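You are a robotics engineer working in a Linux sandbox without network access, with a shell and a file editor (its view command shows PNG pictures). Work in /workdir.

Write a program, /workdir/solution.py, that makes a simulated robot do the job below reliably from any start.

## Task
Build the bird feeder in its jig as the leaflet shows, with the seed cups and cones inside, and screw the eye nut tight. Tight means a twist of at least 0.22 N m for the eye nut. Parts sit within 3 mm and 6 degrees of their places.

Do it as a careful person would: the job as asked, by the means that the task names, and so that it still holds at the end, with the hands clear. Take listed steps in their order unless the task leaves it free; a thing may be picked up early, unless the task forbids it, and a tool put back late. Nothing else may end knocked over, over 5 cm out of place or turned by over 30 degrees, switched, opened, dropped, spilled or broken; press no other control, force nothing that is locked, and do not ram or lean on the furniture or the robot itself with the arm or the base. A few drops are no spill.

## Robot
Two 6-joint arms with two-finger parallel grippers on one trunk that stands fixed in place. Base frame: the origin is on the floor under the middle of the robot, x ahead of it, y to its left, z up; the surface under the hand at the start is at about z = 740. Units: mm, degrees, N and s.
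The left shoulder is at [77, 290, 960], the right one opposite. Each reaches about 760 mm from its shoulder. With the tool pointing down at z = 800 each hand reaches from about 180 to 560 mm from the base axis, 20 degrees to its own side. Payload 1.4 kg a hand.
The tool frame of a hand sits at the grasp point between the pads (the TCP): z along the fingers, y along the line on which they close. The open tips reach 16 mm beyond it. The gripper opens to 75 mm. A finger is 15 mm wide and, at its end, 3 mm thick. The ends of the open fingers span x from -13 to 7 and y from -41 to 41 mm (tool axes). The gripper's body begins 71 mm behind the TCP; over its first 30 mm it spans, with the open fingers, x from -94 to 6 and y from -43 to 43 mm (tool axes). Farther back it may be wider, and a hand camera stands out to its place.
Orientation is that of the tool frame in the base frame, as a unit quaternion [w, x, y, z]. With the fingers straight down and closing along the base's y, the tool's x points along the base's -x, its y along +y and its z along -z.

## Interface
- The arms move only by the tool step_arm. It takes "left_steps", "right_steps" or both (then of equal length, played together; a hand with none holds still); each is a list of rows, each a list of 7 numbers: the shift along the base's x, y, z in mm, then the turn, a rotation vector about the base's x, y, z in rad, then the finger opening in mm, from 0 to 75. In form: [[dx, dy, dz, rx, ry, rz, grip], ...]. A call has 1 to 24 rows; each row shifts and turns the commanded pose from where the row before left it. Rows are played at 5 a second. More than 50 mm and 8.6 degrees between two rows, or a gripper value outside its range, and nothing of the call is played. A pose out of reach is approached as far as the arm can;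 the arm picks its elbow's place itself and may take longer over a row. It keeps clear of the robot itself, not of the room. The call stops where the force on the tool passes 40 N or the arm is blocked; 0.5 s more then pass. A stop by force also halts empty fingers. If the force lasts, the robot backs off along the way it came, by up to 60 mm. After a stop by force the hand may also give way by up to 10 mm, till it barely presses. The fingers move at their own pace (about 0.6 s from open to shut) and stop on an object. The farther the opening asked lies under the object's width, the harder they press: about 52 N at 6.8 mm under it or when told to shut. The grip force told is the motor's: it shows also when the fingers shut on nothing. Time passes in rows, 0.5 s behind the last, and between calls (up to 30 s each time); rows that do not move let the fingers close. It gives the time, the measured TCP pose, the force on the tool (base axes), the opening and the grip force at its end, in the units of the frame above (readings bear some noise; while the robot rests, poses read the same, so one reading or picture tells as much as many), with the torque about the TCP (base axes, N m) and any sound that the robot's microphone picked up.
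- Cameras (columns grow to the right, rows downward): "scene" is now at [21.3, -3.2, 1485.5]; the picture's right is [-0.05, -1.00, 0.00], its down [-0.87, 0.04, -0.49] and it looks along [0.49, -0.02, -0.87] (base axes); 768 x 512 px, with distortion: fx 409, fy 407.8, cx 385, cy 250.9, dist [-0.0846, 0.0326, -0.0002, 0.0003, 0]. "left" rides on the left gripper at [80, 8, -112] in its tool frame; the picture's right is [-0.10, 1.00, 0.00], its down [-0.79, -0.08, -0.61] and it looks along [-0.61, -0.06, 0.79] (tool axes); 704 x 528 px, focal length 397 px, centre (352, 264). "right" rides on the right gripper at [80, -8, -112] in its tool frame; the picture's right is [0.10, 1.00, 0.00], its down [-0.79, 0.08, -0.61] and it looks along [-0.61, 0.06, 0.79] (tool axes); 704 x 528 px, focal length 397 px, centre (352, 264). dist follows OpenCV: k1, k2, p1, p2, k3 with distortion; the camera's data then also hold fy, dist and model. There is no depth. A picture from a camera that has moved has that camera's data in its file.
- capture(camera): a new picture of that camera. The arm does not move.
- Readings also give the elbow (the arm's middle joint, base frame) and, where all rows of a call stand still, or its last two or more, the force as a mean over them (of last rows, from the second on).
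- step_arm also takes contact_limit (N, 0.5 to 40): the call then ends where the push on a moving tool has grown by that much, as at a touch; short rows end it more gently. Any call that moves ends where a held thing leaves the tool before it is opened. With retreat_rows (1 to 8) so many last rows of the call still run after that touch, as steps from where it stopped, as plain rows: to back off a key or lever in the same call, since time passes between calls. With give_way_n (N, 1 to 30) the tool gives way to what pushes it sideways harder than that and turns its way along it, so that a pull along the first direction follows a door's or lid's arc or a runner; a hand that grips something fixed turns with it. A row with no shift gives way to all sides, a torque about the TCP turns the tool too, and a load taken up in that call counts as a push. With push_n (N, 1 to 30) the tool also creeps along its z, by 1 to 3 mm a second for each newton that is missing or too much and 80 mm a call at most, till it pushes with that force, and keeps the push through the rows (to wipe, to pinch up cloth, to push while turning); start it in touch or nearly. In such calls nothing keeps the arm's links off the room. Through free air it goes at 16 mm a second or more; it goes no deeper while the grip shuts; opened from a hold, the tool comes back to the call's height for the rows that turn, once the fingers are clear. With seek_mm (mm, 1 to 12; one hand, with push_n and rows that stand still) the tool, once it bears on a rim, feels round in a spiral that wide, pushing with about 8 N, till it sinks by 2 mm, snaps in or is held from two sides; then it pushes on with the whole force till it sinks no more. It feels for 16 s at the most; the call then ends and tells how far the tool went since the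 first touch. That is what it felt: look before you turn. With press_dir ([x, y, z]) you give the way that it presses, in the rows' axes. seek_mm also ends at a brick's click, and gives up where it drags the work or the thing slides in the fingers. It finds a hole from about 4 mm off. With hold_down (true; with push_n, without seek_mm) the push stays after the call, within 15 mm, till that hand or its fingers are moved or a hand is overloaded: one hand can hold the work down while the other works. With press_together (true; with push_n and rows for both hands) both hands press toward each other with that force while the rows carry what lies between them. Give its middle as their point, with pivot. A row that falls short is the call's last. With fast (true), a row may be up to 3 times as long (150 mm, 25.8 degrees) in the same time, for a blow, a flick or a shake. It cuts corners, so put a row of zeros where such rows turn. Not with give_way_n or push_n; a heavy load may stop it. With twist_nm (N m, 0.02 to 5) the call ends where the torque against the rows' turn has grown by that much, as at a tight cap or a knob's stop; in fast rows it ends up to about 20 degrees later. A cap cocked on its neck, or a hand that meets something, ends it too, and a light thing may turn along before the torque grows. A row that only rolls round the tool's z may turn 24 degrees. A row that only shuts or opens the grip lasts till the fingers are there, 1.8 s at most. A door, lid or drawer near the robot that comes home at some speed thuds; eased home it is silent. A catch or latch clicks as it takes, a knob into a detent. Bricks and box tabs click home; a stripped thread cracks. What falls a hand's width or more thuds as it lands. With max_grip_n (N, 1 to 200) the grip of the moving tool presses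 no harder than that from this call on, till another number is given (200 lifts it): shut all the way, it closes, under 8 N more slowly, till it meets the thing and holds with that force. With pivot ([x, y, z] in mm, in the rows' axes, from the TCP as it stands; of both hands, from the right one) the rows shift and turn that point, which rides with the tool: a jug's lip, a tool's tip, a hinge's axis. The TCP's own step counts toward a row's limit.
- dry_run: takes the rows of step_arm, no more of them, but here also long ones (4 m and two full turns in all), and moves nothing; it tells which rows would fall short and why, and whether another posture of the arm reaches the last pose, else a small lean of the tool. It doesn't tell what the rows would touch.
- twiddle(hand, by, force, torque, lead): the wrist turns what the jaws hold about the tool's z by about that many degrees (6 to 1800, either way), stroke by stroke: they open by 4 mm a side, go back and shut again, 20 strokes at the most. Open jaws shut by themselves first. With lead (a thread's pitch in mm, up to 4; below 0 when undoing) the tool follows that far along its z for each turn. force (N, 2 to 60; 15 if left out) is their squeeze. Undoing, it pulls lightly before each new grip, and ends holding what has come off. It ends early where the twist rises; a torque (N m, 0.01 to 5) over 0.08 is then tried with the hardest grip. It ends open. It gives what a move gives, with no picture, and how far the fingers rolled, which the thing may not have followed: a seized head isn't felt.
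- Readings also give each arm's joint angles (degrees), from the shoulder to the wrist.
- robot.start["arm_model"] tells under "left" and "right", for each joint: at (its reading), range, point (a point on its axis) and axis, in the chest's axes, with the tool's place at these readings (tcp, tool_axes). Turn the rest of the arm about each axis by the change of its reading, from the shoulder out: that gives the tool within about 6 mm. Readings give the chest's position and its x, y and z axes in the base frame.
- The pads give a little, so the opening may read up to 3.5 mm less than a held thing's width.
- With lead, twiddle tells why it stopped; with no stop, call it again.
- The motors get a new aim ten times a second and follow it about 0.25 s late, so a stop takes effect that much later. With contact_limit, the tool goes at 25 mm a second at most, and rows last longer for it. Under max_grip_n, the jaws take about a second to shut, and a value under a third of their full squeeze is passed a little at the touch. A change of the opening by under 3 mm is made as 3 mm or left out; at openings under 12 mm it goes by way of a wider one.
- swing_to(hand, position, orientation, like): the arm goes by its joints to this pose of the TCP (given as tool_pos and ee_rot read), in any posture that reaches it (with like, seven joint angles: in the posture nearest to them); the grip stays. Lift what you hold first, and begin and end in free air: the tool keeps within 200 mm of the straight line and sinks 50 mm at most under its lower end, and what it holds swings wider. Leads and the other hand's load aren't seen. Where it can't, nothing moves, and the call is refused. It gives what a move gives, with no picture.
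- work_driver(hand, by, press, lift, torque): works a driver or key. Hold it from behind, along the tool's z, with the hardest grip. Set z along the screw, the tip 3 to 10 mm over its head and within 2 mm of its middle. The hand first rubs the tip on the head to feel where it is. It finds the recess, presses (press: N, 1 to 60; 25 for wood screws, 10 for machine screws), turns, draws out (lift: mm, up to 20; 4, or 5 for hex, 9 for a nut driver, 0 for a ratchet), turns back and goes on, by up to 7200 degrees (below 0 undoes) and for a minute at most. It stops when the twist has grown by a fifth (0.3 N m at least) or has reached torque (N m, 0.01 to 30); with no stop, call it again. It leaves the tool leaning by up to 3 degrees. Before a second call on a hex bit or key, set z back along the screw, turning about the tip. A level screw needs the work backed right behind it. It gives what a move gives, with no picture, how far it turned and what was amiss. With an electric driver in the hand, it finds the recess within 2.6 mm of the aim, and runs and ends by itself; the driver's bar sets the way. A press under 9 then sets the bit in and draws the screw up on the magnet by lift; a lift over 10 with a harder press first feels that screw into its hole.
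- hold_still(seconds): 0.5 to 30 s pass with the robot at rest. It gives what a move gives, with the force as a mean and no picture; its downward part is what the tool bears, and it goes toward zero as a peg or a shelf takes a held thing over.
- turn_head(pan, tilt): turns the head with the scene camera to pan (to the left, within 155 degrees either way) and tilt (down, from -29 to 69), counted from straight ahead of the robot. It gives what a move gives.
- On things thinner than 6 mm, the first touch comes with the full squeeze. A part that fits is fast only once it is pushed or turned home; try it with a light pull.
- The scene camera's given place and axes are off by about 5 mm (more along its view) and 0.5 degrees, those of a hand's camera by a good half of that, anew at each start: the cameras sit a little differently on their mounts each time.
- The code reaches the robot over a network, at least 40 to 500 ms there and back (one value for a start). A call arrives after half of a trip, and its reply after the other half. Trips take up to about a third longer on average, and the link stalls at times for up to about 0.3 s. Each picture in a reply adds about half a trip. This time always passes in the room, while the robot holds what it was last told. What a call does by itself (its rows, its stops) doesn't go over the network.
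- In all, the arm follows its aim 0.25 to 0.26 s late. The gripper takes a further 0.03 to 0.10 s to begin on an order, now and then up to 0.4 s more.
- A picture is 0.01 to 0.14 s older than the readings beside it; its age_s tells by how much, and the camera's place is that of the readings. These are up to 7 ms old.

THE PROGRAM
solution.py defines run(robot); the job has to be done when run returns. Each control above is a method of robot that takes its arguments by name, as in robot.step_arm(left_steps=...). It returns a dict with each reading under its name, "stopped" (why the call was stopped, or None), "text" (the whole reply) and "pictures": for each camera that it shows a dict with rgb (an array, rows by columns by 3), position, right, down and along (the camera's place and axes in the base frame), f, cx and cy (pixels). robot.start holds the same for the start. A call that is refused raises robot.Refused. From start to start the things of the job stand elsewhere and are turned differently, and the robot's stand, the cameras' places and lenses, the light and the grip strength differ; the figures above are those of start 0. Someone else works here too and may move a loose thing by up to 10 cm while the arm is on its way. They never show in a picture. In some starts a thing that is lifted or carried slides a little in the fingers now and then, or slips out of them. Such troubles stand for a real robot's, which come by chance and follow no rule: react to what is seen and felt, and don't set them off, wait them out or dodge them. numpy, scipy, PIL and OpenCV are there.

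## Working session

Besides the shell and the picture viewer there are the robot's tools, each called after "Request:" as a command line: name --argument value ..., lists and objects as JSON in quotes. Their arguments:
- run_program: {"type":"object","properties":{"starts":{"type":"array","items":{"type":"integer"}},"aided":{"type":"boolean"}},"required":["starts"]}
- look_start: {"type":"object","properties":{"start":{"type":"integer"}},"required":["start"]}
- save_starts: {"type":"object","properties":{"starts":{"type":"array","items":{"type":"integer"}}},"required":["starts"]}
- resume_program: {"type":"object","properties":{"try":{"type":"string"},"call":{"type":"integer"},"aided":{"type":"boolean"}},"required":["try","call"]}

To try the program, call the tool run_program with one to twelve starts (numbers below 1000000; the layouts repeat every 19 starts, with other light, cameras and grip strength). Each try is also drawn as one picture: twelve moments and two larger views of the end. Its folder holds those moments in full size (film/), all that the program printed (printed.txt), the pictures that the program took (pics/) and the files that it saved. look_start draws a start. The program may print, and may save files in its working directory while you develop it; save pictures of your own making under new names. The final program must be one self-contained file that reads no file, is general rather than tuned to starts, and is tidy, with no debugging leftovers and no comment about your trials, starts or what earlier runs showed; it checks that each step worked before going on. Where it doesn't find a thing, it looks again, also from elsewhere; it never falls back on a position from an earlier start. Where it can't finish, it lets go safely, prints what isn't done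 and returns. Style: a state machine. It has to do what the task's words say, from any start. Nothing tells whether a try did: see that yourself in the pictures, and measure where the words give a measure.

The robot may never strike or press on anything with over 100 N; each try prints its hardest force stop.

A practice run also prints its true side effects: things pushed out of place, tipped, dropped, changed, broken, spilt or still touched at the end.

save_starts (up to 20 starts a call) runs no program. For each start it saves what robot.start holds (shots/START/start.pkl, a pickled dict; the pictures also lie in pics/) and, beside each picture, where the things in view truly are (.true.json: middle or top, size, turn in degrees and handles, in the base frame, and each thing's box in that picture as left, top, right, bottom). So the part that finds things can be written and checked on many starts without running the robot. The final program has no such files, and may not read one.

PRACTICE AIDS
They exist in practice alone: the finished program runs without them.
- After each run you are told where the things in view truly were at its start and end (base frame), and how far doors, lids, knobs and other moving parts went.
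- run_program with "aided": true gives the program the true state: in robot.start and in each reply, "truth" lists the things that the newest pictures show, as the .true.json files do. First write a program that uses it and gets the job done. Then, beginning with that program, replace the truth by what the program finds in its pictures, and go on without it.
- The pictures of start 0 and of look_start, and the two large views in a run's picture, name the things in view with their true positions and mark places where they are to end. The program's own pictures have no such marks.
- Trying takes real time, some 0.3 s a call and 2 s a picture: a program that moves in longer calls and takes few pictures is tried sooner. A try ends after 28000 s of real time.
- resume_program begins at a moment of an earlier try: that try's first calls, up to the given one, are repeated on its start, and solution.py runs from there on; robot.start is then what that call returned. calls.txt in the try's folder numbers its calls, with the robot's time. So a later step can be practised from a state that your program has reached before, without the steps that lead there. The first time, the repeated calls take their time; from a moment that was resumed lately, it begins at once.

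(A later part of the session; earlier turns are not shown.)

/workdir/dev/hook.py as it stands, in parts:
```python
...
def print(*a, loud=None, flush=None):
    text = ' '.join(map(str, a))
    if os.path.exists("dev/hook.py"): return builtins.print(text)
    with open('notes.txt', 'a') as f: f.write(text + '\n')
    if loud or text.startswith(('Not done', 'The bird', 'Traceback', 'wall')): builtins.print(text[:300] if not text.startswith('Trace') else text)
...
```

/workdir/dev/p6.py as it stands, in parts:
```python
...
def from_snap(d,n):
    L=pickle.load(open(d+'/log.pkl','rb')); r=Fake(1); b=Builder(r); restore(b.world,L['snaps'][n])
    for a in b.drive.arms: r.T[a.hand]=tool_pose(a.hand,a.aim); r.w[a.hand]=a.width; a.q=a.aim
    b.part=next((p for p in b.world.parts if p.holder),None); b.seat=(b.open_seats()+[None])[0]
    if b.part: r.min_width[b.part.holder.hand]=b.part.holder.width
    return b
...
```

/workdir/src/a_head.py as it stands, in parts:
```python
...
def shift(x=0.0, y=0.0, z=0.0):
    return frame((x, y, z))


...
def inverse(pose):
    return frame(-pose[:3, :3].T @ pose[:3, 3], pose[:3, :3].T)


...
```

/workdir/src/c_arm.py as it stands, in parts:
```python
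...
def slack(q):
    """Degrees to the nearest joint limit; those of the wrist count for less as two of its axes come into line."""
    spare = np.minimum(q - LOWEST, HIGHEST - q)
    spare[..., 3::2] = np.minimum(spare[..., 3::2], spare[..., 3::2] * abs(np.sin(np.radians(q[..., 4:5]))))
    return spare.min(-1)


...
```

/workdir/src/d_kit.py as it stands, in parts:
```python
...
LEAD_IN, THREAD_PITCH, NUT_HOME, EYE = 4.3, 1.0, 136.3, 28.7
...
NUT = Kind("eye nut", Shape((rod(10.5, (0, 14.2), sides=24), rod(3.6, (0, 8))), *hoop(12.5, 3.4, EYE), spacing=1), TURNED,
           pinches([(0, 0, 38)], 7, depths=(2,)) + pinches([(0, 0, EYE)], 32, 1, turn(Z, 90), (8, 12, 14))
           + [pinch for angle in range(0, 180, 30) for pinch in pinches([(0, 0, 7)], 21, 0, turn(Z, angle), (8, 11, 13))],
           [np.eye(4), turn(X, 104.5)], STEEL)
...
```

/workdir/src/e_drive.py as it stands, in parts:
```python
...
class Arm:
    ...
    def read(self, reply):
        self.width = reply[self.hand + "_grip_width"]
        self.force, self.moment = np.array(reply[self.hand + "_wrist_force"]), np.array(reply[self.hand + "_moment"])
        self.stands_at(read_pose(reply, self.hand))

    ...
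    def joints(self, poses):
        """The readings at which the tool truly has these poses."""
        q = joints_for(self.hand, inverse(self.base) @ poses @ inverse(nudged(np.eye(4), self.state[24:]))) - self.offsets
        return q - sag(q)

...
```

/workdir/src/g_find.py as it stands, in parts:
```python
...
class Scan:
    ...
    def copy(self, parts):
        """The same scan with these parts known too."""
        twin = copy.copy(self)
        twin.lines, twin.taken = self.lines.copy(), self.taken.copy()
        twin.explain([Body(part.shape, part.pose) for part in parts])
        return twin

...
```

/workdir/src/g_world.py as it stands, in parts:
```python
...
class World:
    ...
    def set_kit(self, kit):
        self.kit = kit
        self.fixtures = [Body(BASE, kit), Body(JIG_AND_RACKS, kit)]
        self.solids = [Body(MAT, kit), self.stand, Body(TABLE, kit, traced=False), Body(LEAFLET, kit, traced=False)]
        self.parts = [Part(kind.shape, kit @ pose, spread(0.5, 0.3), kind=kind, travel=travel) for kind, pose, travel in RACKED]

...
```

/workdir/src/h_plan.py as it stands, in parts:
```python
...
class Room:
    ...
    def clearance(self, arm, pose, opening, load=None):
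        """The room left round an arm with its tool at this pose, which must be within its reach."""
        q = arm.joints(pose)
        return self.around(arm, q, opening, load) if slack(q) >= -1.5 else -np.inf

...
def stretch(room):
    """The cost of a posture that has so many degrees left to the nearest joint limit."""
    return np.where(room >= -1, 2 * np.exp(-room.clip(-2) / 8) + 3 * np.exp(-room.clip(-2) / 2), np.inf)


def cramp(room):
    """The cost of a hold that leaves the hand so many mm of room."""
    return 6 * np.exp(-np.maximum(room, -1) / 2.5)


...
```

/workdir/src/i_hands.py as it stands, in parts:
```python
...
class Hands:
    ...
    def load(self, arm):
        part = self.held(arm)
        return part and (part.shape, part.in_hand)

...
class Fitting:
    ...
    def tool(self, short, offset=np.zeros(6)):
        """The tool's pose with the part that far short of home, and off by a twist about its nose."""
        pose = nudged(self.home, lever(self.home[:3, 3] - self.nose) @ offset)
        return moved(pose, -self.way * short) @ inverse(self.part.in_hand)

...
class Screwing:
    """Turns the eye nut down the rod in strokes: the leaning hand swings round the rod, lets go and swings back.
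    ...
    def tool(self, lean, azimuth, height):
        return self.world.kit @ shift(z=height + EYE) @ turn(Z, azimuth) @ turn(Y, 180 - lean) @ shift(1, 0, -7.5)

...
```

```bash
cd /workdir; ls runs | tr '\n' ' '; echo; cat runs/*/notes.txt runs/*/printed.txt 2>/dev/null | grep -E "stopped|REACH" | sed -E 's/\[[0-9]+\]//; s/[0-9.]+/N/g' | sort | uniq -c | sort -rn | cut -c1-260 | head -20; grep -l "robot itself\|own body\|itself" runs/*/calls.txt runs/*/printed.txt 2>/dev/null | head
```

```text
002_start1 003_start3 004_start7 005_start7 006_start3 007_start3 007_start8 008_start16 009_start16 011_start19 012_start20 012_start21 012_start22 012_start23 012_start24 012_start25 012_start26 012_start27 012_start28 013_start29 013_start30 013_start31 013_start32 013_start33 013_start34 013_start35 013_start36 013_start37 014_start41 015_start41 016_start41 017_start41 017_start45 018_start41 018_start45 019_start38 019_start50 019_start56 020_start20 021_start60 021_start61 022_start77 022_start79 022_start81 022_start86 022_start88 022_start94 023_start102 023_start104 023_start96 023_start98 024_start102 025_start105 025_start106 025_start107 025_start108 025_start109 025_start110 025_start111 025_start112 025_start113 025_start114 025_start115 025_start116 026_start118 026_start120 026_start121 026_start122 026_start123 026_start124 026_start126 026_start127 026_start128 026_start129 026_start134 026_start135 027_start136 027_start137 027_start138 027_start139 027_start140 027_start141 027_start142 027_start143 027_start144 027_start145 027_start146 027_start147 
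     86     stopped: stopped in row N (left hand): the held thing left the tool; the commanded pose is now the measured one
     23     stopped: stopped in row N (right hand): the held thing left the tool; the commanded pose is now the measured one
     15     stopped: stopped in row N (right hand): the torque grew by the amount asked; the commanded pose is now the measured one
     10     stopped: stopped in row N (right hand): the force on the tool changed by as much as was asked; the commanded pose now lies on the row's line, as far along as the tool got
     10     stopped: stopped in row N (left hand): the force on the tool changed by as much as was asked; the commanded pose now lies on the row's line, as far along as the tool got
      8 Trouble: stopped in row N (left hand): the held thing left the tool; the commanded pose is now the measured oneN
      2 Trouble: stopped in row N (right hand): the force on the tool passed its limit at N N (the readings are from after the stop); the commanded pose is now the measured oneN
      2     stopped: stopped in row N (right hand): the force on the tool passed its limit at N N (the readings are from after the stop); the commanded pose is now the measured one
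      2     stopped: stopped in row N (left hand): the torque grew by the amount asked; the commanded pose is now the measured one
      2     OUT OF REACH
      1 taken dict_keys(['stopped', 'text', 'taken', 'truth', 'pictures']) N
      1 dict_keys(['stopped', 'text', 'time_s', 'left_tool_pos', 'left_ee_rot', 'left_wrist_force', 'left_moment', 'left_grip_width', 'left_grasp_force', 'left_joint angles', 'left_elbow', 'right_tool_pos', 'right_ee_rot', 'right_wrist_force', 'right_moment', 
      1 Trouble: stopped in row N (right hand): the force on the tool changed by as much as was asked; the commanded pose now lies on the row's line, as far along as the tool gotN
      1 Trouble: stopped in row N (left hand): the force on the tool changed by as much as was asked; the commanded pose now lies on the row's line, as far along as the tool gotN
      1 Trouble stopped in row N (right hand): the held thing left the tool; the commanded pose is now the measured one
      1     stopped: stopped in row N (right hand): it sank and bears again, or is held from two sides; the commanded pose is now the measured one
```

```bash
cd /workdir; python3 - <<'E'
import pickle,numpy as np
F={**pickle.load(open('dev/found_a.pkl','rb')),**pickle.load(open('dev/found_b.pkl','rb'))}
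JS={0:(445,-75),2:(445,-75),1:(495,-25),3:(445,-25),9:(445,-25),11:(445,-25),16:(445,-25),4:(495,-125),8:(495,-125),14:(495,-125),5:(395,75),6:(445,75),18:(445,75),7:(395,-25),10:(395,25),17:(395,25),12:(445,-125),13:(495,25),15:(495,-75)}
for n in range(19):
    print(n,JS[n],[(name,int(p[0,3]+JS[n][0]),int(p[1,3]+JS[n][1]),int(p[2,3])) for name,p in F[n+19] if p[0,3]+JS[n][0]<262])
E
grep -n "ROUND_STAND\|ROBOT_STAND" src/*.py
```

```text
0 (445, -75) []
1 (495, -25) []
2 (445, -75) []
3 (445, -25) []
4 (495, -125) []
5 (395, 75) [('cone', 224, 8, -30), ('cone', 238, 126, -29), ('seed cup', 245, 444, -29), ('spacer', 258, -194, -23)]
6 (445, 75) [('seed cup', 239, 428, -39)]
7 (395, -25) [('cone', 206, -416, -30)]
8 (495, -125) []
9 (445, -25) [('seed cup', 259, 343, -29)]
10 (395, 25) [('eye nut', 239, -443, -22), ('seed cup', 243, 493, -24), ('spacer', 231, -292, -23)]
11 (445, -25) [('cone', 237, -175, -37), ('seed cup', 236, 59, -38)]
12 (445, -125) [('cone', 238, -332, -37), ('cone', 234, -82, -39)]
13 (495, 25) []
14 (495, -125) []
15 (495, -75) []
16 (445, -25) []
17 (395, 25) [('cone', 257, -24, -31), ('cone', 220, -266, -31)]
18 (445, 75) [('cone', 238, -262, -36)]
src/c_arm.py:115:ROBOT_STAND, ROUND_STAND = (
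src/g_world.py:16:        self.stand = Body(ROBOT_STAND, np.eye(4), traced=False)
src/g_world.py:47:        solids = [Body(ROUND_STAND, solid.pose) if solid is self.stand else solid for solid in self.solids]
```

```bash
cd /workdir; for n in 136 137 138 139 141 142 143 147; do echo "== $n"; awk '/Put in: eye nut/{f=1} f' runs/027_start$n/notes.txt | grep -v "^ *look" | sed -E 's/ +/ /g' | awk '/tighten/{c++; if(c%4!=1){last=$0; next}} {if(last!="" && $1!="tighten"){print last}; last=""; print}' | tail -22 | cut -c1-100; done | head -210
```

```text
== 136
 shut 6.3 [-1.5 -0.9 0.2] [ 2. 10. 5.]
 [907] stopped: stopped in row 4 (right hand): the torque grew by the amount asked; the commanded po
 turned -5.9 6.3 [-1.8 -1. -1.3] [ 20. 3. -24.]
 nut [ 0.6 0. 138.4] 64.3 62.4
 shut 6.3 [-0.1 0.6 0.1] [-9. 19. 4.]
 tighten 61.7 63.4 6.3 [ 1.1 -0.3 4.1] [-11. -2. 22.]
 tighten 54.5 55.9 6.3 [1.4 0.3 3.3] [11. 6. 20.]
 tighten 47.6 49.5 6.3 [-2. -3. 2.5] [ 38. -30. 29.]
 tighten 41.7 44.0 6.3 [ 1.8 -0.1 4. ] [-21. 25. 28.]
 tighten 36.1 38.4 6.3 [-3.2 -2.9 0.5] [ 23. -42. 36.]
 tighten 30.7 33.1 6.3 [-0.9 -1.9 1.3] [ 6. -1. 34.]
 tighten 26.1 28.6 6.3 [-1.7 -1.7 2.1] [-1. -7. 32.]
 tighten 21.8 24.4 6.3 [-3.1 -3.2 -0.1] [ 14. -27. 42.]
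 tighten 17.9 20.8 6.3 [-1.5 -0.7 1.3] [-18. 11. 41.]
 tighten 14.1 17.0 6.3 [-1.6 -1.7 1.4] [-19. 12. 43.]
 tighten 10.5 13.8 6.3 [2.5 1.1 6.6] [-24. 44. 44.]
 tighten 7.1 10.3 6.3 [-3.2 -2.5 0.4] [ -2. -22. 51.]
 turned -54.0 6.3 [-3.2 -2.5 0.4] [ -2. -22. 51.]
 nut [ 0.4 -0. 138.7] 11.9 10.3
The eye nut is tight.
The bird feeder is built.
wall 4362 {'step_arm': 3569, 'capture': 445} cpu 236 MB 255
== 137
 tighten -28.6 -27.5 30.5 [-1.5 -1.7 0.4] [-7. 29. 17.]
 turned -26.6 30.5 [-1.5 -1.7 0.4] [-7. 29. 17.]
 nut [ 0.6 -0.3 137.8] -120.8 -117.5
 shut 6.2 [1. 0. 0.5] [11. 15. 11.]
 [959] stopped: stopped in row 5 (right hand): the torque grew by the amount asked; the commanded po
 turned -14.2 6.2 [-2.3 0.4 -2.4] [ 15. 7. -11.]
 nut [ 0.1 0.5 138.2] -134.8 -135.0
 shut 6.2 [-0.9 -0.6 0. ] [-4. -7. -6.]
 tighten 37.3 38.8 6.2 [-1.6 -2.3 0. ] [ 23. -22. 26.]
 tighten 31.0 32.6 6.2 [4.1 0.5 3.1] [-10. 31. 30.]
 tighten 25.4 27.3 6.2 [-0.8 -1.3 0.4] [ 23. -19. 32.]
 tighten 20.0 22.0 6.2 [ 2.2 -0.3 2.2] [-8. 22. 35.]
 tighten 15.0 17.0 6.2 [-1.8 -1.8 0.9] [ 1. 13. 38.]
 tighten 10.6 13.0 6.2 [ 0.9 -0.7 0.8] [ 2. 28. 40.]
 tighten 6.2 8.3 6.2 [-0.4 -3.1 0.3] [ 9. 24. 46.]
 tighten 2.5 4.6 6.2 [-3.3 -2.4 -0.5] [ 15. -16. 45.]
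 tighten 1.6 3.9 6.2 [-2.1 -2.2 0.3] [ 20. -17. 50.]
 turned -41.3 6.2 [-2.1 -2.2 0.3] [ 20. -17. 50.]
 nut [ 0.2 0.1 138.4] -175.4 -176.1
The eye nut is tight.
The bird feeder is built.
wall 4474 {'step_arm': 3745, 'capture': 456} cpu 178 MB 248
== 138
 tighten -61.8 -59.9 30.7 [-3.4 0.4 -2.7] [10. -7. 39.]
 tighten -65.8 -63.5 30.7 [-0.9 -0.2 0.6] [11. -5. 41.]
 tighten -70.1 -67.5 30.7 [-2.7 0.9 -0.4] [ -6. -21. 46.]
 tighten -73.9 -71.4 30.7 [-2.5 0.8 -0.3] [ 1. 0. 40.]
 tighten -77.6 -75.1 30.7 [ 1.6 -0.6 -0.7] [10. 14. 44.]
 tighten -81.5 -79.1 30.4 [ 2. -2.8 0.4] [ 3. 12. 47.]
 tighten -85.3 -83.0 30.4 [-2.3 0.4 0.3] [-3. -2. 39.]
 tighten -88.9 -87.2 30.4 [-2.1 0.5 -1.1] [ 7. 8. 32.]
 turned -104.7 30.4 [-2.1 0.5 -1.1] [ 7. 8. 32.]
 nut [ 0.1 0.3 137.7] 16.9 2.8
 shut 6.3 [ 1. -0.2 -0.2] [-13. 4. 5.]
 [960] stopped: stopped in row 3 (left hand): the torque grew by the amount asked; the commanded pos
 turned -1.4 6.3 [-3.3 1.7 -0.1] [ 17. -10. 1.]
 nut [ 0.3 0.3 138.2] 15.6 15.5
 shut 5.9 [-0.2 0.6 0.1] [-28. -8. -7.]
 tighten 12.6 15.2 5.9 [ 2.9 -2.6 1.9] [17. 23. 44.]
 tighten 10.9 13.6 5.9 [ 2.4 -2.7 1.6] [ 4. 3. 50.]
 turned -2.0 5.9 [ 2.4 -2.7 1.6] [ 4. 3. 50.]
 nut [ 0.2 0.3 138.4] 14.2 13.6
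The eye nut is tight.
The bird feeder is built.
wall 3938 {'step_arm': 3217, 'capture': 347} cpu 251 MB 240
== 139
 tighten -72.7 -71.2 30.4 [ 2.4 -2.4 3.6] [13. 2. 31.]
 tighten -78.8 -76.7 30.4 [-2.4 -0.3 -1.1] [ 7. 11. 33.]
 tighten -84.6 -83.1 30.4 [-2.1 -0.4 -0.4] [ 6. 10. 29.]
 tighten -89.6 -88.5 30.4 [-4.1 -1.1 0.4] [ 2. 7. 19.]
 turned -99.9 30.4 [-4.1 -1.1 0.4] [ 2. 7. 19.]
 nut [ -0.1 -0.4 137.5] 12.8 1.5
 shut 6.4 [-2.7 2.6 -0.8] [ -7. -16. -7.]
 [1009] stopped: stopped in row 3 (left hand): the torque grew by the amount asked; the commanded po
 turned -3.2 6.4 [-1.7 2.2 0.6] [ -5. -5. -29.]
 nut [ 0.4 -0.4 138.1] 10.0 9.6
 shut 6.4 [ 2.4 -0.1 1.1] [ 6. 5. -17.]
 tighten 6.6 8.8 6.4 [ 2.8 -2.9 3.6] [17. 21. 37.]
 tighten 1.6 3.9 6.4 [-0.2 0. 0.6] [28. 23. 41.]
 tighten -2.8 -0.3 6.4 [ 1.7 -3. 0.4] [33. 8. 40.]
 tighten -6.9 -4.0 6.4 [ 1.9 -1.4 0.8] [13. 16. 38.]
 tighten -10.6 -7.7 6.4 [ 0.8 -3.5 0.4] [ 18. -35. 48.]
 tighten -12.9 -9.9 6.4 [ 3.3 -2.3 2.2] [29. 24. 51.]
 turned -19.9 6.4 [ 3.3 -2.3 2.2] [29. 24. 51.]
 nut [ 0.2 -0.4 138.3] -8.1 -9.9
The eye nut is tight.
The bird feeder is built.
wall 4323 {'step_arm': 3591, 'capture': 345} cpu 266 MB 247
== 141
 shut 6.1 [-1.3 -1.2 -0.3] [ 0. -10. -6.]
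 [920] stopped: stopped in row 6 (right hand): the torque grew by the amount asked; the commanded po
 turned -19.6 6.1 [-2.2 -1.3 -1.9] [ 14. 0. -10.]
 nut [ 0.1 0.4 138.1] -139.7 -141.0
 shut 6.1 [-0.7 0.6 -0.3] [-4. -6. -2.]
 tighten 35.5 36.8 6.1 [3.4 0.5 0.3] [-10. 24. 19.]
 tighten 28.4 30.0 6.1 [ 0. -0.1 -1.5] [-2. 4. 20.]
 tighten 21.2 22.8 6.1 [ 2.3 0. -0.4] [11. 7. 24.]
 tighten 14.8 16.2 6.1 [-1.2 -3.4 0.5] [16. 4. 24.]
 tighten 8.9 10.7 6.1 [-1.2 -2.1 0.4] [12. 21. 35.]
 tighten 3.6 5.6 6.1 [-0.8 -2.6 -0.2] [14. -3. 36.]
 tighten -1.1 0.9 6.1 [-2.6 -2.3 -0.7] [ 13. -24. 39.]
 tighten -5.5 -3.4 6.1 [ 1.4 -0.9 0.1] [11. 9. 47.]
 tighten -9.5 -7.2 6.1 [-2.2 -2.8 -0.2] [ 12. -26. 36.]
 tighten -13.7 -11.2 6.1 [ 2.1 -0.8 -0.3] [13. 19. 44.]
 tighten -17.3 -14.9 6.1 [ 3.4 -1.5 1.7] [27. 34. 43.]
 tighten -21.2 -19.0 6.1 [-1.7 -1. 0.1] [ 2. -21. 50.]
 turned -59.3 6.1 [-1.7 -1. 0.1] [ 2. -21. 50.]
 nut [ 0.1 0.1 138. ] 162.3 161.0
The eye nut is tight.
The bird feeder is built.
wall 3771 {'step_arm': 3119, 'capture': 315} cpu 235 MB 238
== 142
 nut [ 0.6 -0.1 138.3] 68.9 71.9
 shut 6.2 [0.9 0.1 2.5] [-5. 12. 3.]
 [967] stopped: stopped in row 7 (right hand): the torque grew by the amount asked; the commanded po
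 turned -22.8 6.2 [-1.6 -1.6 -3.3] [ 12. 11. -21.]
 nut [ 0.5 -0.3 138.3] 46.8 46.0
 shut 6.2 [ 0.3 -0.4 -0.3] [22. 2. -7.]
 tighten 38.9 41.1 6.2 [ 1. 1.2 -0.3] [ 11. -16. 30.]
 tighten 32.8 34.8 6.2 [-0.8 -1.9 -3.1] [ 19. -13. 32.]
 tighten 26.9 29.0 6.2 [-2.5 -1.5 -1. ] [ 16. -20. 32.]
 tighten 21.3 23.7 6.2 [-2.4 -2.1 0.5] [ 13. -25. 34.]
 tighten 16.0 18.7 6.2 [-1.7 -1.9 -0.3] [ 5. -9. 37.]
 tighten 11.2 13.8 6.2 [-0.3 -1.1 -0.1] [-13. 22. 39.]
 tighten 7.0 9.4 6.2 [-2.4 -2.9 -0.4] [ 12. -17. 41.]
 tighten 3.0 5.5 6.2 [-2.9 -2.8 0.3] [ 9. -21. 45.]
 tighten -0.6 1.9 6.2 [0.8 0. 0.2] [ 27. -22. 43.]
 tighten -4.0 -1.2 6.2 [-0.1 -1.7 -0.3] [ 6. 22. 47.]
 tighten -5.7 -2.9 6.2 [ 0.5 0.6 -0.1] [ 28. -10. 54.]
 turned -49.6 6.2 [ 0.5 0.6 -0.1] [ 28. -10. 54.]
 nut [ 0.1 -0.1 138.5] -1.7 -2.9
The eye nut is tight.
The bird feeder is built.
wall 4962 {'step_arm': 4074, 'capture': 529} cpu 264 MB 246
== 143
 tighten 27.6 28.9 30.7 [2.7 2.3 1.4] [-6. 15. 21.]
 tighten 20.8 22.5 30.7 [-1.5 -2.4 -0.1] [-1. 8. 28.]
 tighten 14.9 16.6 30.7 [ 0.2 -2.6 0.2] [-3. 16. 30.]
 tighten 9.4 11.3 30.7 [ 0.4 -1.6 -1. ] [-3. 13. 34.]
 tighten 4.3 6.1 30.7 [-1.2 -3.1 0. ] [-5. 14. 36.]
 tighten -0.6 1.6 30.7 [ 0.8 -0.3 -1.3] [-8. 2. 41.]
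 tighten -5.2 -3.3 30.7 [ 0. -3. 1.] [ 9. 4. 39.]
 tighten -8.5 -6.5 30.7 [ 0. -2.6 -0.2] [ 5. -1. 46.]
 turned -100.2 30.7 [ 0. -2.6 -0.2] [ 5. -1. 46.]
 nut [ 0.8 -0.6 138.5] 84.4 83.5
 shut 6.2 [2.6 1.8 2.1] [-15. 6. 13.]
 [1094] stopped: stopped in row 3 (right hand): the torque grew by the amount asked; the commanded p
 turned -0.6 6.2 [-1.5 -2.3 0.9] [19. 17. -2.]
 nut [ 0.6 -0.5 137.9] 84.5 83.9
 shut 6.0 [ 0. 1.1 -0.3] [-2. -6. -2.]
 tighten 81.7 83.7 6.0 [2.6 0.7 3.2] [-17. 16. 41.]
 tighten 78.5 80.5 6.2 [4. 1. 2.3] [-10. 35. 50.]
 turned -4.0 6.2 [4. 1. 2.3] [-10. 35. 50.]
 nut [ 0.6 -0.3 137.6] 81.0 80.5
The eye nut is tight.
The bird feeder is built.
wall 4942 {'step_arm': 3928, 'capture': 479} cpu 378 MB 242
== 147
 tighten -16.0 -14.9 30.6 [-1. -1.9 -1.2] [14. 11. 29.]
 tighten -22.1 -20.2 30.6 [-1.1 -2.1 -1.5] [-18. 13. 25.]
 tighten -28.1 -26.8 30.6 [-1.8 -1.4 -4.3] [-8. 4. 25.]
 turned -98.7 30.6 [-1.8 -1.4 -4.3] [-8. 4. 25.]
 nut [ 0.4 0.5 138.1] 64.5 63.2
 shut 6.2 [-4. -1.5 0.7] [ 5. -9. 10.]
 [981] stopped: stopped in row 3 (right hand): the torque grew by the amount asked; the commanded po
 turned -2.3 6.2 [-3.1 -1.1 -0.1] [ 17. -12. -23.]
 nut [ -0. 0.1 138.2] 70.4 62.2
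 shut 6.2 [0.4 0.4 0.3] [ 1. -3. -4.]
 tighten 62.9 64.8 6.2 [4.4 0.5 0.6] [-8. 32. 31.]
 tighten 57.4 59.5 6.2 [ 0.8 -0.1 -5.1] [17. -1. 35.]
 tighten 52.2 54.6 6.2 [ 1. -0.9 -4.9] [20. 2. 41.]
 tighten 47.8 50.0 6.2 [-2.2 -1.6 -3.4] [27. 4. 37.]
 tighten 43.6 45.9 6.2 [ 3.5 -1.3 1.1] [23. 27. 45.]
 tighten 40.0 42.4 6.2 [ 3.6 -1.2 0.9] [22. 25. 48.]
 tighten 37.2 40.0 6.2 [ 2.4 -0.4 -0.5] [29. -2. 50.]
 turned -30.5 6.2 [ 2.4 -0.4 -0.5] [29. -2. 50.]
 nut [ -0.1 0.3 138.3] 42.7 40.0
The eye nut is tight.
The bird feeder is built.
wall 4385 {'step_arm': 3580, 'capture': 467} cpu 239 MB 248
```

```bash
cd /workdir; for n in 145 146; do echo "== $n"; awk '/Put in: eye nut/{f=1} f' runs/027_start$n/notes.txt | grep -v "^ *look" | sed -E 's/ +/ /g' | awk '/^ tighten/{s=s" "$NF; gsub(/[]\[]/,"",s); w=$4; next} {if(s!=""){print "  T w="w":"s}; s=""; print}' | grep -v "^ shut" | head -62 | tail -40| cut -c1-170; done; grep -i "eye nut" runs/027_start14[56]/printed.txt | cut -c1-200 | head
```

```text
== 145
 turned -89.0 6.2 [-2.4 -1.1 0.6] [ -6. -25. 3.]
 nut [ 0.2 0.3 139.6] -19.2 -20.0
 turned -90.6 31.2 [-2.2 -0.3 -0.1] [-5. 2. 8.]
 nut [ 0.5 0.2 139.2] -110.8 -109.8
 turned -88.9 6.2 [-2.6 -1.3 0.1] [ -4. -12. 5.]
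 nut [ 0.2 0.3 139.1] 161.4 160.3
 turned -90.8 31.5 [-2.1 -1.2 -0.4] [-9. 4. 6.]
 nut [ 0.5 0.2 138.7] 69.6 70.5
 turned -89.3 6.2 [-3. -0.9 0.1] [-12. -21. 6.]
 nut [ 0.2 0.2 138.6] -19.0 -19.8
 turned -90.7 31.5 [-1.9 -1.6 -0.5] [ 1. -3. 9.]
 nut [ 0.5 0.1 138.2] -111.4 -109.7
 turned -87.4 6.2 [-2.7 -0.5 0.3] [-15. -31. 18.]
 nut [ 0.3 0.6 138.2] 162.3 161.2
 [970] stopped: stopped in row 14 (right hand): the held thing left the tool; the commanded pose is now the measured one
 turned -69.1 6.8 [-1.7 -0.8 0.5] [-6. -3. 4.]
 nut [ 0.2 0.4 138.3] -176.6 93.2
  T w=6.2: 11. 10. 13. 9. 12. 12. 11. 17. 14. 14. 15. 15. 16. 19. 21.
 turned -32.4 6.2 [ 0. -0.2 0.1] [ 10. -22. 21.]
 nut [ 0.2 0.5 138.2] 151.9 151.0
 turned -81.3 6.4 [-1.6 -1.1 -0.1] [ 1. 1. 13.]
 nut [ 0.2 0.2 138.2] 161.4 70.6
  T w=6.2: 9. 11. 13. 13. 22. 19. 20. 15. 21. 22. 22. 20. 20. 25. 27. 27. 29. 28. 36. 30. 29. 28. 37. 35. 35. 34. 33. 32. 35. 39. 40. 35. 40. 41. 34. 38. 42. 39. 41. 38. 
 turned -99.6 6.2 [ 0.8 -3.5 0.6] [17. 12. 17.]
 nut [ 0.1 0.3 138.2] 152.8 61.8
 [1068] stopped: stopped in row 9 (right hand): the held thing left the tool; the commanded pose is now the measured one
 turned -46.5 17.6 [-0.4 -0.1 -0.2] [ 4. 1. -5.]
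 nut [ 0. 0.3 138.3] -164.5 106.3
  T w=6.2: 10. 7. 7. 10. 8. 12. 14. 10. 11. 13. 13. 16. 11. 14. 15. 12. 18. 18. 20. 20.
 turned -43.2 6.2 [-1. -0.5 -0.1] [-9. 24. 20.]
 nut [ 0.1 0.4 138.3] 152.5 152.3
 [1100] stopped: stopped in row 17 (right hand): the held thing left the tool; the commanded pose is now the measured one
 turned -81.4 6.2 [-0.5 -0.5 1.2] [-5. 19. 14.]
 nut [ 0.2 0.2 138.3] 161.7 71.1
  T w=6.6: 12. 15. 13. 18. 15. 17. 16. 13. 17. 20. 24. 22. 23. 27. 31. 24. 24. 26. 25. 31. 35. 33. 32. 35. 33. 33. 36. 35. 36. 34. 39. 36. 34. 37. 34. 36. 39. 41. 42. 35.
 turned -100.4 6.6 [-0.1 -2.9 -0.3] [ 3. 3. 15.]
 nut [ 0.2 0.3 138.2] 152.8 61.3
 [1170] stopped: stopped in row 13 (right hand): the held thing left the tool; the commanded pose is now the measured one
 turned -69.6 6.8 [-1.4 -0.5 -0.4] [-6. -2. 5.]
 nut [ 0.2 0.3 138.3] 173.3 83.2
== 146
 turned -92.6 6.2 [-2.8 0.7 -0.7] [ 1. 12. 5.]
 nut [ 0.5 -0.1 139.3] -80.0 -79.4
 turned -89.5 31.1 [-2.9 1. -0.1] [-4. 2. 10.]
 nut [ 0.6 -0.3 138.8] -167.0 -169.6
 turned -92.5 6.2 [-2. 1.7 -0.8] [-1. 10. 6.]
 nut [ 0.5 -0.2 138.8] 100.0 100.5
 turned -89.5 31.3 [-3.8 1.4 -0.7] [3. 1. 4.]
 nut [ 0.6 -0.3 138.2] 13.9 10.5
 turned -93.4 6.2 [-4. 1.2 0.7] [11. 11. 6.]
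 nut [ 0.5 0. 138.2] -79.8 -79.4
 turned -89.9 31.1 [-2.6 0.5 -0.4] [ 0. -1. 5.]
 nut [ 0.6 -0.2 137.8] -166.9 -169.6
 turned -92.2 6.2 [-3.8 -0.1 0.4] [-13. -14. 19.]
 nut [ 0.5 -0. 137.9] 100.5 100.9
 [1161] stopped: stopped in row 15 (left hand): the held thing left the tool; the commanded pose is now the measured one
 turned -75.5 6.5 [-2.9 0.7 -0.3] [-8. -7. 10.]
 nut [ 0.6 -0.1 138. ] 114.4 24.9
  T w=6.2: 14. 13. 15. 14. 20. 13. 16. 14. 17. 20. 14.
 turned -22.7 6.2 [-4. 1.2 -0.9] [ 1. -1. 14.]
 nut [ 0.4 0. 138. ] 91.6 91.7
 [1184] stopped: stopped in row 16 (left hand): the held thing left the tool; the commanded pose is now the measured one
 turned -79.3 6.5 [-3. -0.9 0.4] [11. 12. 15.]
 nut [ 0.6 0.1 137.9] 102.1 12.3
  T w=6.2: 10. 15. 13. 12. 17. 17. 19. 16. 19. 23. 24. 23. 22. 27. 27. 24. 27. 27. 27. 31. 33. 31. 28. 26. 30. 32. 30. 31. 20. 24. 23. 12. 7. 2. -3. -17. 9. 12. 7. 13. 11
 turned -100.5 6.2 [ 2.2 -2.7 4. ] [28. 7. 17.]
 nut [ 0.4 -0.1 137.9] 91.5 1.6
 [1247] stopped: stopped in row 16 (left hand): the held thing left the tool; the commanded pose is now the measured one
 turned -79.3 6.5 [-2.2 0.5 -0.4] [-2. 7. 7.]
 nut [ 0.6 -0. 137.9] 101.6 12.2
  T w=6.2: 6. 14. 14. 15. 20. 16. 19. 16. 19. 22. 20. 25. 24. 25. 25. 26. 30. 23. 26. 23. 24. 33. 31. 26. 36. 32. 34. 26. 25. 22. 22. 12. 6. 3. -2. -11. -22. 0. 9. 11. 12
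 turned -100.3 6.2 [-4. -0.7 -2. ] [ 5. 3. 18.]
 nut [ 0.4 -0. 137.9] 91.2 1.3
 [1309] stopped: stopped in row 16 (left hand): the held thing left the tool; the commanded pose is now the measured one
 turned -78.2 7.0 [-3. 0.3 -1.3] [3. 3. 2.]
 nut [ 0.6 -0. 138. ] 101.7 13.0
  T w=6.5: 15. 15. 10. 15. 19. 10. 17. 20. 22. 19. 21. 19. 24. 27. 24. 25. 22. 30. 27. 27. 30. 28. 27. 34. 32. 32. 34. 31. 29. 27. 23. 19. 18. 12. 10. 4. -6. -15. 2. 12. 
 turned -100.6 6.5 [-4.6 -0.9 -2.2] [14. -2. 19.]
 nut [ 0.4 -0. 137.9] 91.5 1.1
 [1372] stopped: stopped in row 15 (left hand): the held thing left the tool; the commanded pose is now the measured one
 turned -77.4 6.5 [-1.7 -0.3 0. ] [ 6. -2. 8.]
runs/027_start146/printed.txt:Not done: tighten the eye nut.
```

```bash
cd /workdir; cat > dev/t71.py <<'E'
__name__='x'; exec(open('/workdir/dev/p6.py').read())
L=pickle.load(open('runs/027_start146/log.pkl','rb')); n=[k for k in sorted(L['snaps'])][-1]
b=from_snap('runs/027_start146',n); w=b.world; nut=[p for p in w.parts if p.kind is NUT][0]
S=Screwing(b.hands,nut); kit0=w.kit.copy(); parts=w.parts
az=np.arange(-140,141,10)
print(' '*22,' '.join('%3d'%(a//10) for a in az))
for J in sorted(set(map(tuple,JS.values() if isinstance(JS,dict) else JS))):
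    k=shift(*J,778); poses=[k@inverse(w.kit)@p.pose for p in parts]; w.set_kit(k); w.parts=parts
    for p,q in zip(parts,poses): p.pose=q
    room=w.room(None,[nut])
    for arm in b.drive.arms:
        arm.state[:]=0; best=np.full(len(az),np.inf); bl=np.zeros(len(az))
        for lean in range(0,95,5):
            tools=np.array([S.tool(lean,a,NUT_HOME) for a in az]); c=stretch(slack(arm.joints(tools))-4)+(lean/45)**2
            c+=[cramp(room.clearance(arm,t,50)-5) if x<9 else 0 for t,x in zip(tools,c)]
            bl[c<best]=lean; best=np.minimum(best,c)
        print('%12s %5s cost'%(J,arm.hand),' '.join('%3d'%x if x<99 else '  .' for x in best))
        print('%12s %5s lean'%('',''),' '.join('%3d'%l if x<99 else '  .' for x,l in zip(best,bl)))
E
time python3 dev/t71.py
```

```text
                       -14 -13 -12 -11 -10  -9  -8  -7  -6  -5  -4  -3  -2  -1   0   1   2   3   4   5   6   7   8   9  10  11  12  13  14
  (395, -25)  left cost   .   .   3   1   0   0   0   0   0   0   0   0   0   0   0   0   1   2   .   .   .   .   .   .   .   .   .   .   .
                   lean   .   .  40  35  30  25  25  25  20  20  20  20  25  25  25  30  30  40   .   .   .   .   .   .   .   .   .   .   .
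  (395, -25) right cost   .   .   .   .   .   .   .   2   4   7   2   1   0   0   0   0   0   0   0   0   0   0   0   0   0   1   3   6   4
                   lean   .   .   .   .   .   .   .   0   0   0  25  25  25  25  20  20  20  20  20  20  20  20  20  25  25  25  25   0   0
   (395, 25)  left cost   4   6   3   1   0   0   0   0   0   0   0   0   0   0   0   0   0   1   2   6   4   2   .   .   .   .   .   .   .
                   lean   0   0  25  25  25  25  20  20  20  20  20  20  20  20  20  25  25  25  25   0   0   0   .   .   .   .   .   .   .
   (395, 25) right cost   .   .   .   .   .   .   .   .   .   .   .   2   1   0   0   0   0   0   0   0   0   0   0   0   0   1   3   .   .
                   lean   .   .   .   .   .   .   .   .   .   .   .  40  30  30  25  25  25  20  20  20  20  25  25  25  30  35  40   .   .
   (395, 75)  left cost   1   1   1   1   0   0   0   0   0   0   0   0   0   0   0   0   0   0   1   1   1   1   2   .   .   .   .   .   .
                   lean   0   0  10  20  20  20  20  20  20  20  15  15  20  20  20  20  20  20  20  10   0   0   0   .   .   .   .   .   .
   (395, 75) right cost   .   .   .   .   .   .   .   .   .   .   .   .   2   1   0   0   0   0   0   0   0   0   0   0   0   1   3   .   .
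                   lean   .   .   .   .   .   .   .   .   .   .   .   .  45  35  30  30  25  25  25  25  25  25  25  30  35  40  55   .   .
 (445, -125)  left cost   .   .   .   2   1   1   1   1   0   0   0   1   1   1   1   2   4   .   .   .   .   .   .   .   .   .   .   .   .
                   lean   .   .   .  60  50  45  40  40  35  35  35  40  40  45  50  55  75   .   .   .   .   .   .   .   .   .   .   .   .
 (445, -125) right cost   .   .   .   .   .   3   2   3   3   1   0   0   0   0   0   0   0   0   0   0   0   0   0   0   1   3   2   2   5
                   lean   .   .   .   .   .   0   0   0  15  25  25  25  20  20  20  20  20  20  20  20  20  20  25  25  25  10   0   0   0
  (445, -75)  left cost   .   .   .   2   1   1   0   0   0   0   0   0   0   0   0   1   2   .   .   .   .   .   .   .   .   .   .   .   .
                   lean   .   .   .  55  40  35  35  30  30  30  30  30  30  35  35  40  50   .   .   .   .   .   .   .   .   .   .   .   .
  (445, -75) right cost   .   .   .   .   .   .   5   .   .   4   1   0   0   0   0   0   0   0   0   0   0   0   0   0   1   4   .   .   5
                   lean   .   .   .   .   .   .   0   .   .  30  30  25  25  25  20  20  20  20  20  20  20  25  25  25  30  30   .   .   0
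  (445, -25)  left cost   .   .   .   2   1   0   0   0   0   0   0   0   0   0   0   0   1   2   .   .   .   .   .   .   .   .   .   .   .
                   lean   .   .   .  50  40  35  30  25  25  25  25  25  25  25  30  35  40  50   .   .   .   .   .   .   .   .   .   .   .
  (445, -25) right cost   .   .   .   .   .   .   .   .   .   .   4   1   0   0   0   0   0   0   0   0   0   0   0   0   1   3   .   .   .
                   lean   .   .   .   .   .   .   .   .   .   .  45  35  30  25  25  25  25  20  20  25  25  25  25  30  35  45   .   .   .
   (445, 75)  left cost   5   .   .   4   1   0   0   0   0   0   0   0   0   0   0   0   0   0   1   4   .   .   5   .   .   .   .   .   .
                   lean   0   .   .  30  30  25  25  25  20  20  20  20  20  20  20  25  25  25  30  30   .   .   0   .   .   .   .   .   .
   (445, 75) right cost   .   .   .   .   .   .   .   .   .   .   .   .   2   1   0   0   0   0   0   0   0   0   0   1   1   2   .   .   .
                   lean   .   .   .   .   .   .   .   .   .   .   .   .  50  40  35  35  30  30  30  30  30  30  35  35  40  55   .   .   .
 (495, -125)  left cost   .   .   .   9   2   1   1   1   1   1   1   1   1   1   1   2   5   .   .   .   .   .   .   .   .   .   .   .   .
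                   lean   .   .   .  80  65  55  50  45  45  45  45  45  45  50  55  65  80   .   .   .   .   .   .   .   .   .   .   .   .
 (495, -125) right cost   .   .   .   .   .   .   .   .   .   2   1   0   0   0   0   0   0   0   0   0   0   0   0   1   .   .   .   .   .
                   lean   .   .   .   .   .   .   .   .   .  40  30  30  25  25  25  20  20  20  25  25  25  25  30  35   .   .   .   .   .
  (495, -75)  left cost   .   .   .   .   2   1   1   1   1   0   0   0   1   1   1   1   2   .   .   .   .   .   .   .   .   .   .   .   .
                   lean   .   .   .   .  60  50  45  40  40  35  35  35  40  40  45  50  60   .   .   .   .   .   .   .   .   .   .   .   .
  (495, -75) right cost   .   .   .   .   .   .   .   .   .   .   1   1   0   0   0   0   0   0   0   0   0   0   0   1   3   .   .   .   .
                   lean   .   .   .   .   .   .   .   .   .   .  40  35  30  25  25  25  25  25  25  25  25  30  30  35  50   .   .   .   .
  (495, -25)  left cost   .   .   .   .   2   1   0   0   0   0   0   0   0   0   0   1   1   3   .   .   .   .   .   .   .   .   .   .   .
                   lean   .   .   .   .  50  40  35  35  30  30  30  30  30  35  35  40  45  60   .   .   .   .   .   .   .   .   .   .   .
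  (495, -25) right cost   .   .   .   .   .   .   .   .   .   .   6   1   1   0   0   0   0   0   0   0   0   0   0   1   2   .   .   .   .
                   lean   .   .   .   .   .   .   .   .   .   .  60  45  35  30  30  25  25  25  25  25  30  30  35  40  50   .   .   .   .
   (495, 25)  left cost   .   .   .   .   2   1   0   0   0   0   0   0   0   0   0   0   1   1   6   .   .   .   .   .   .   .   .   .   .
                   lean   .   .   .   .  50  40  35  30  30  25  25  25  25  25  30  30  35  45  60   .   .   .   .   .   .   .   .   .   .
   (495, 25) right cost   .   .   .   .   .   .   .   .   .   .   .   3   1   1   0   0   0   0   0   0   0   0   0   1   2   .   .   .   .
                   lean   .   .   .   .   .   .   .   .   .   .   .  60  45  40  35  35  30  30  30  30  30  35  35  40  50   .   .   .   .
real	0m7.928s
user	0m13.593s
sys	0m0.183s
```

```bash
cd /workdir; for n in 136 137 138 139 141 142 143 144 145 146 147; do echo "== $n"; grep -B1 -E "END|pressed|Trouble|-- |== " runs/027_start$n/notes.txt | grep -v "^--$" | awk '/for 1[3-7] call/{f=1} /for 18 call/{f=0} f' | sed -E 's/ +/ /g; s/ g \[[^]]*\]//; s/ F \[.*//' | awk '/look/{l=$0; next} /END/{n=gsub(/#/,"#",l); sub(/.* s0/,"s0",l); print $0, n "eyes", l; next} /-- fit/{sub(/.* for/,"for"); sub(/call.*stop/,"stop"); printf "%s | ", $0; next} /pressed|Trouble/{print}' | cut -c1-170; done
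```

```text
== 136
for 13 stop 0.0 sl 50 0s |  END [0.4 0.1 0. 0.3 0.1 0.3] tilt [ 0.1 -0. 0. ] 1eyes s0.91
for 14 stop 0.0 sl 19 0s |  END [-0.1 0.4 -0.2 -0.2 0.4 -0. ] tilt [0. 0.3 0. ] 2eyes s0.86
for 15 stop 4.6 sl 20 0s |  END [-0.2 -0.1 0.1 -0.2 -0.1 0.5] tilt [0.1 2.6 0. ] 2eyes s0.80
for 16 stop 6.0 sl 29 0s |  END [ 0.6 -0.4 -0.5 0.9 -0.4 -0.5] tilt [-0. 1.2 -0.1] 2eyes s0.83
Trouble: stopped in row 9 (left hand): the force on the tool changed by as much as was asked; the commanded pose now lies on the row's line, as far along as the tool got.
for 17 stop 0 sl 21 0s |  END [0.1 0.8 0.1] tilt [ 0. 0.1 -0.1] 2eyes s0.90
== 137
for 13 stop 0.0 sl 39 0s |  END [ 0.5 0.2 -0.1 0.5 0.2 0. ] tilt [ 0.1 0.2 -0. ] 2eyes s0.87
for 14 stop 0.0 sl 19 0s |  END [ 0.1 -0.5 -0.2 -0.3 -0.5 -0.4] tilt [-0.1 -0.5 0.2] 2eyes s0.82
for 15 stop 6.0 sl 4 0s |  END [-0.4 0.5 -0.1 -0.1 0.5 -0.1] tilt [-0. 1.1 -0.1] 2eyes s0.74
for 16 stop 6.0 sl 27 0s |  END [ 0.7 0.1 -0.5 0.5 0.1 -0. ] tilt [0.2 0.9 0.1] 2eyes s0.84
for 17 stop 0 sl 30 0s | for 17 stop 8 sl 28 0s | for 17 stop 0 sl 35 0s | for 17 stop 0 sl 39 0s |  END [-0.3 0.9 0.2] tilt [0.2 0.7 0.2] 2eyes s0.83
== 138
for 13 stop 0.0 sl 45 0s |  END [ 0.3 -0.1 -0.1 0.6 -0.1 -0.2] tilt [-0. -0.3 -0.1] 2eyes s0.86
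for 14 stop 0.0 sl 15 0s |  END [-0. -0.1 -0. -0.2 -0.1 0.1] tilt [0. 0.7 0.1] 2eyes s0.87
for 15 stop 6.0 sl 13 0s |  END [-1.2 0.6 -1.5 -1.2 0.6 -1.2] tilt [ 0.1 -3.1 0. ] 2eyes s0.79
for 16 stop 4.6 sl 36 0s |  END [ 1.2 0.3 -0.2 0.6 0.2 0.1] tilt [0.1 1.7 0.2] 2eyes s0.74
for 17 stop 0 sl 21 0s |  END [ 0.2 0.7 -0.1] tilt [0. 0.1 0. ] 2eyes s0.88
== 139
for 13 stop 0.0 sl 52 0s |  END [-0.2 -0.2 -0.1 -0.5 -0.2 -0. ] tilt [ 0. -0.2 0.1] 2eyes s0.82
for 14 stop 0.0 sl 12 0s |  END [-0.1 -0.7 -0.3 -0.4 -0.7 -0.3] tilt [-0. 0.3 0.1] 2eyes s0.84
for 15 stop 6.0 sl 12 0s |  END [-0.9 0.2 -0.6 -0.9 0.2 -0.8] tilt [-0.1 -1.2 0. ] 2eyes s0.79
for 16 stop 4.6 sl 35 0s |  END [ 0.6 0.4 -0. 1.1 0.4 0.2] tilt [ 0.1 -0.7 -0.2] 2eyes s0.77
for 17 stop 0 sl 19 0s |  END [-0.5 0.2 0.2] tilt [-0.1 0.6 -0.1] 2eyes s0.90
== 141
for 13 stop 0.0 sl 51 0s |  END [ 0. 0. -0.1 0.3 0. 0.2] tilt [ 0.1 -0.2 -0.1] 2eyes s0.84
Trouble: no way was found for the second hand.
Trouble: no way was found for the second hand.
for 14 stop 3.0 sl 10 0s |  END [-0.2 -0.7 -0.3 -0.4 -0.7 -0.2] tilt [ 0.1 -0. 0.1] 2eyes s0.72
for 15 stop 6.0 sl 7 0s |  END [-0.8 0.1 0.2 -0.3 0.1 0.3] tilt [ 0. 1.1 -0.2] 2eyes s0.69
for 16 stop 6.0 sl 42 0s |  END [ 0.2 0.3 -0.4 0.2 0.3 -0.1] tilt [0.1 0.8 0. ] 2eyes s0.84
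for 17 stop 0 sl 28 0s |  END [0.4 0.9 0.2] tilt [ 0.1 -0.4 -0. ] 2eyes s0.84
== 142
for 13 stop 0.0 sl 47 0s |  END [ 0.2 0.1 -0.3 0.4 0.1 -0.1] tilt [ 0.1 -0.6 -0.1] 2eyes s0.87
for 14 stop 0.0 sl 21 0s |  END [-0. -0. -0.6 -0.6 -0. -0.4] tilt [ 0.1 -0.1 0.2] 2eyes s0.78
for 15 stop 6.0 sl 23 0s |  END [-1.2 0.5 -0.5 -1.1 0.5 -0.6] tilt [-0. 0.2 -0. ] 2eyes s0.75
for 16 stop 4.6 sl 27 0s |  END [ 0.7 0.5 -0.6 0.7 0.5 -0.5] tilt [0. 1.2 0. ] 2eyes s0.80
for 17 stop 8 sl 28 0s |  END [0.2 0.3 0.2] tilt [ 0. 0. -0.1] 2eyes s0.88
== 143
for 13 stop 0.0 sl 52 0s |  END [-0.2 -0.1 -0.3 -0.5 -0.1 -0.2] tilt [0. 0.1 0.1] 2eyes s0.84
for 14 stop 0.0 sl 14 0s |  END [-0.2 -0.5 -0.4 -0.4 -0.5 -0.3] tilt [0. 0.1 0.1] 2eyes s0.87
for 15 stop 6.0 sl 10 0s |  END [-0.3 0.4 -0.2 -0.5 0.4 0.1] tilt [0.1 1.5 0.1] 2eyes s0.79
for 16 stop 4.6 sl 30 0s |  END [ 0.5 0.5 -0.5 0.3 0.5 -0.7] tilt [-0.1 0.9 0.1] 2eyes s0.82
for 17 stop 8 sl 33 0s |  END [0.4 0.4 0.2] tilt [-0. -0.4 -0.2] 2eyes s0.89
== 144
for 13 stop 0.0 sl 51 0s |  END [-0.1 -0.2 -0.6 0.1 -0.2 -1. ] tilt [-0.1 -1.8 -0.1] 2eyes s0.87
for 14 stop 0.0 sl 17 0s |  END [-0.4 -0.7 -0. -0.1 -0.7 0.1] tilt [ 0. 0.8 -0.1] 2eyes s0.80
for 15 stop 6.0 sl 12 0s |  END [-2. 0.7 -3.3 -1.7 0.7 -2.7] tilt [ 0.3 -10.1 -0.1] 2eyes s0.68
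Trouble: the roof slat is not quite in its seat.
Trouble: no way was found to take the roof slat.
Trouble: no way was found to take the roof slat.
Trouble: no way was found to take the roof slat.
for 15 stop 4.6 sl 11 0s | Trouble: the roof slat did not go in.
for 15 stop 6.0 sl 20 0s | Trouble: the roof slat did not go in.
for 15 stop 6.0 sl 21 0s |  END [ 1.1 0.1 -0.4 -1.3 0.1 -0.3] tilt [0. 0.6 0.9] 2eyes s0.48
Trouble: no way was found to take the roof slat.
Trouble: no way was found to take the roof slat.
Trouble: no way was found to take the roof slat.
Trouble: no way was found to take the roof slat.
Trouble: no way was found to take the roof slat.
Trouble: no way was found to take the roof slat.
Trouble: no way was found to take the roof slat.
Trouble: no way was found to take the roof slat.
Trouble: no way was found to take the roof slat.
== 145
for 13 stop 0.0 sl 43 0s |  END [ 0.4 -0.3 -0.3 0.2 -0.3 -0.1] tilt [ 0.1 -0.4 0.1] 2eyes s0.81
for 14 stop 0.0 sl 10 0s |  END [-0.3 1.1 0.1 -0.2 1.1 0. ] tilt [-0. 1.3 -0. ] 2eyes s0.86
for 15 stop 6.0 sl 9 0s | Trouble: the roof slat did not go in.
for 15 stop 6.0 sl 30 0s | for 15 stop 0.0 sl 32 0s | for 15 stop 6.0 sl 7 0s |  END [-1.1 -0.7 -1.3 -0.8 -0.7 -1.5] tilt [-0. -3.5 -0.1] 2eyes s0.73
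for 16 stop 6.0 sl 31 0s |  END [ 0.6 0. -0.5 0.7 0. -0.2] tilt [ 0.1 1. -0.1] 2eyes s0.85
for 17 stop 0 sl 38 0s |  END [-0.3 0.2 0.4] tilt [ 0.1 0.6 -0. ] 2eyes s0.86
== 146
for 13 stop 0.0 sl 48 0s |  END [ 0.3 -0.1 -0. 0.5 -0.1 -0.4] tilt [-0.1 0.3 -0.1] 2eyes s0.85
for 14 stop 0.0 sl 14 0s |  END [-0.6 0.1 -0.4 0.4 0.1 -0.3] tilt [ 0. -0.1 -0.3] 2eyes s0.82
for 15 stop 6.0 sl 10 0s | Trouble: the roof slat did not go in.
for 15 stop 6.0 sl 9 0s | Trouble: the roof slat did not go in.
for 15 stop 4.6 sl 11 0s |  END [-1.3 0.2 -0.4 -0.6 0.2 -0.3] tilt [ 0.1 0.8 -0.2] 2eyes s0.78
for 16 stop 4.6 sl 28 0s |  END [ 0.7 0.2 -0.6 0.8 0.2 -0.5] tilt [ 0.1 0.6 -0. ] 2eyes s0.79
for 17 stop 0 sl 28 0s |  END [0.5 0.6 0.2] tilt [ 0.1 -0.1 -0. ] 2eyes s0.85
== 147
for 13 stop 0.0 sl 33 0s |  END [ 0.2 -0.3 -0.2 0.2 -0.3 -0.2] tilt [-0. 0.3 -0. ] 2eyes s0.85
Trouble: no way was found for the second hand.
Trouble: no way was found for the second hand.
for 14 stop 3.0 sl 11 0s |  END [-0.1 -0.3 -0.2 -0.5 -0.3 -0.3] tilt [-0. 0.2 0.2] 2eyes s0.77
for 15 stop 6.0 sl 8 0s | for 15 stop 6.0 sl 16 0s | for 15 stop 6.0 sl 9 0s |  END [-0. 0.1 0.4 0. 0.1 0.3] tilt [-0. 0.8 -0. ] 2eyes s0.70
for 16 stop 6.0 sl 39 0s |  END [ 0.4 0.3 -0.5 0.2 0.3 -0.2] tilt [0.1 0.8 0.1] 2eyes s0.81
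for 17 stop 0 sl 15 0s |  END [-0.2 -0.2 0.3] tilt [ 0. 0.3 -0. ] 2eyes s0.81
```

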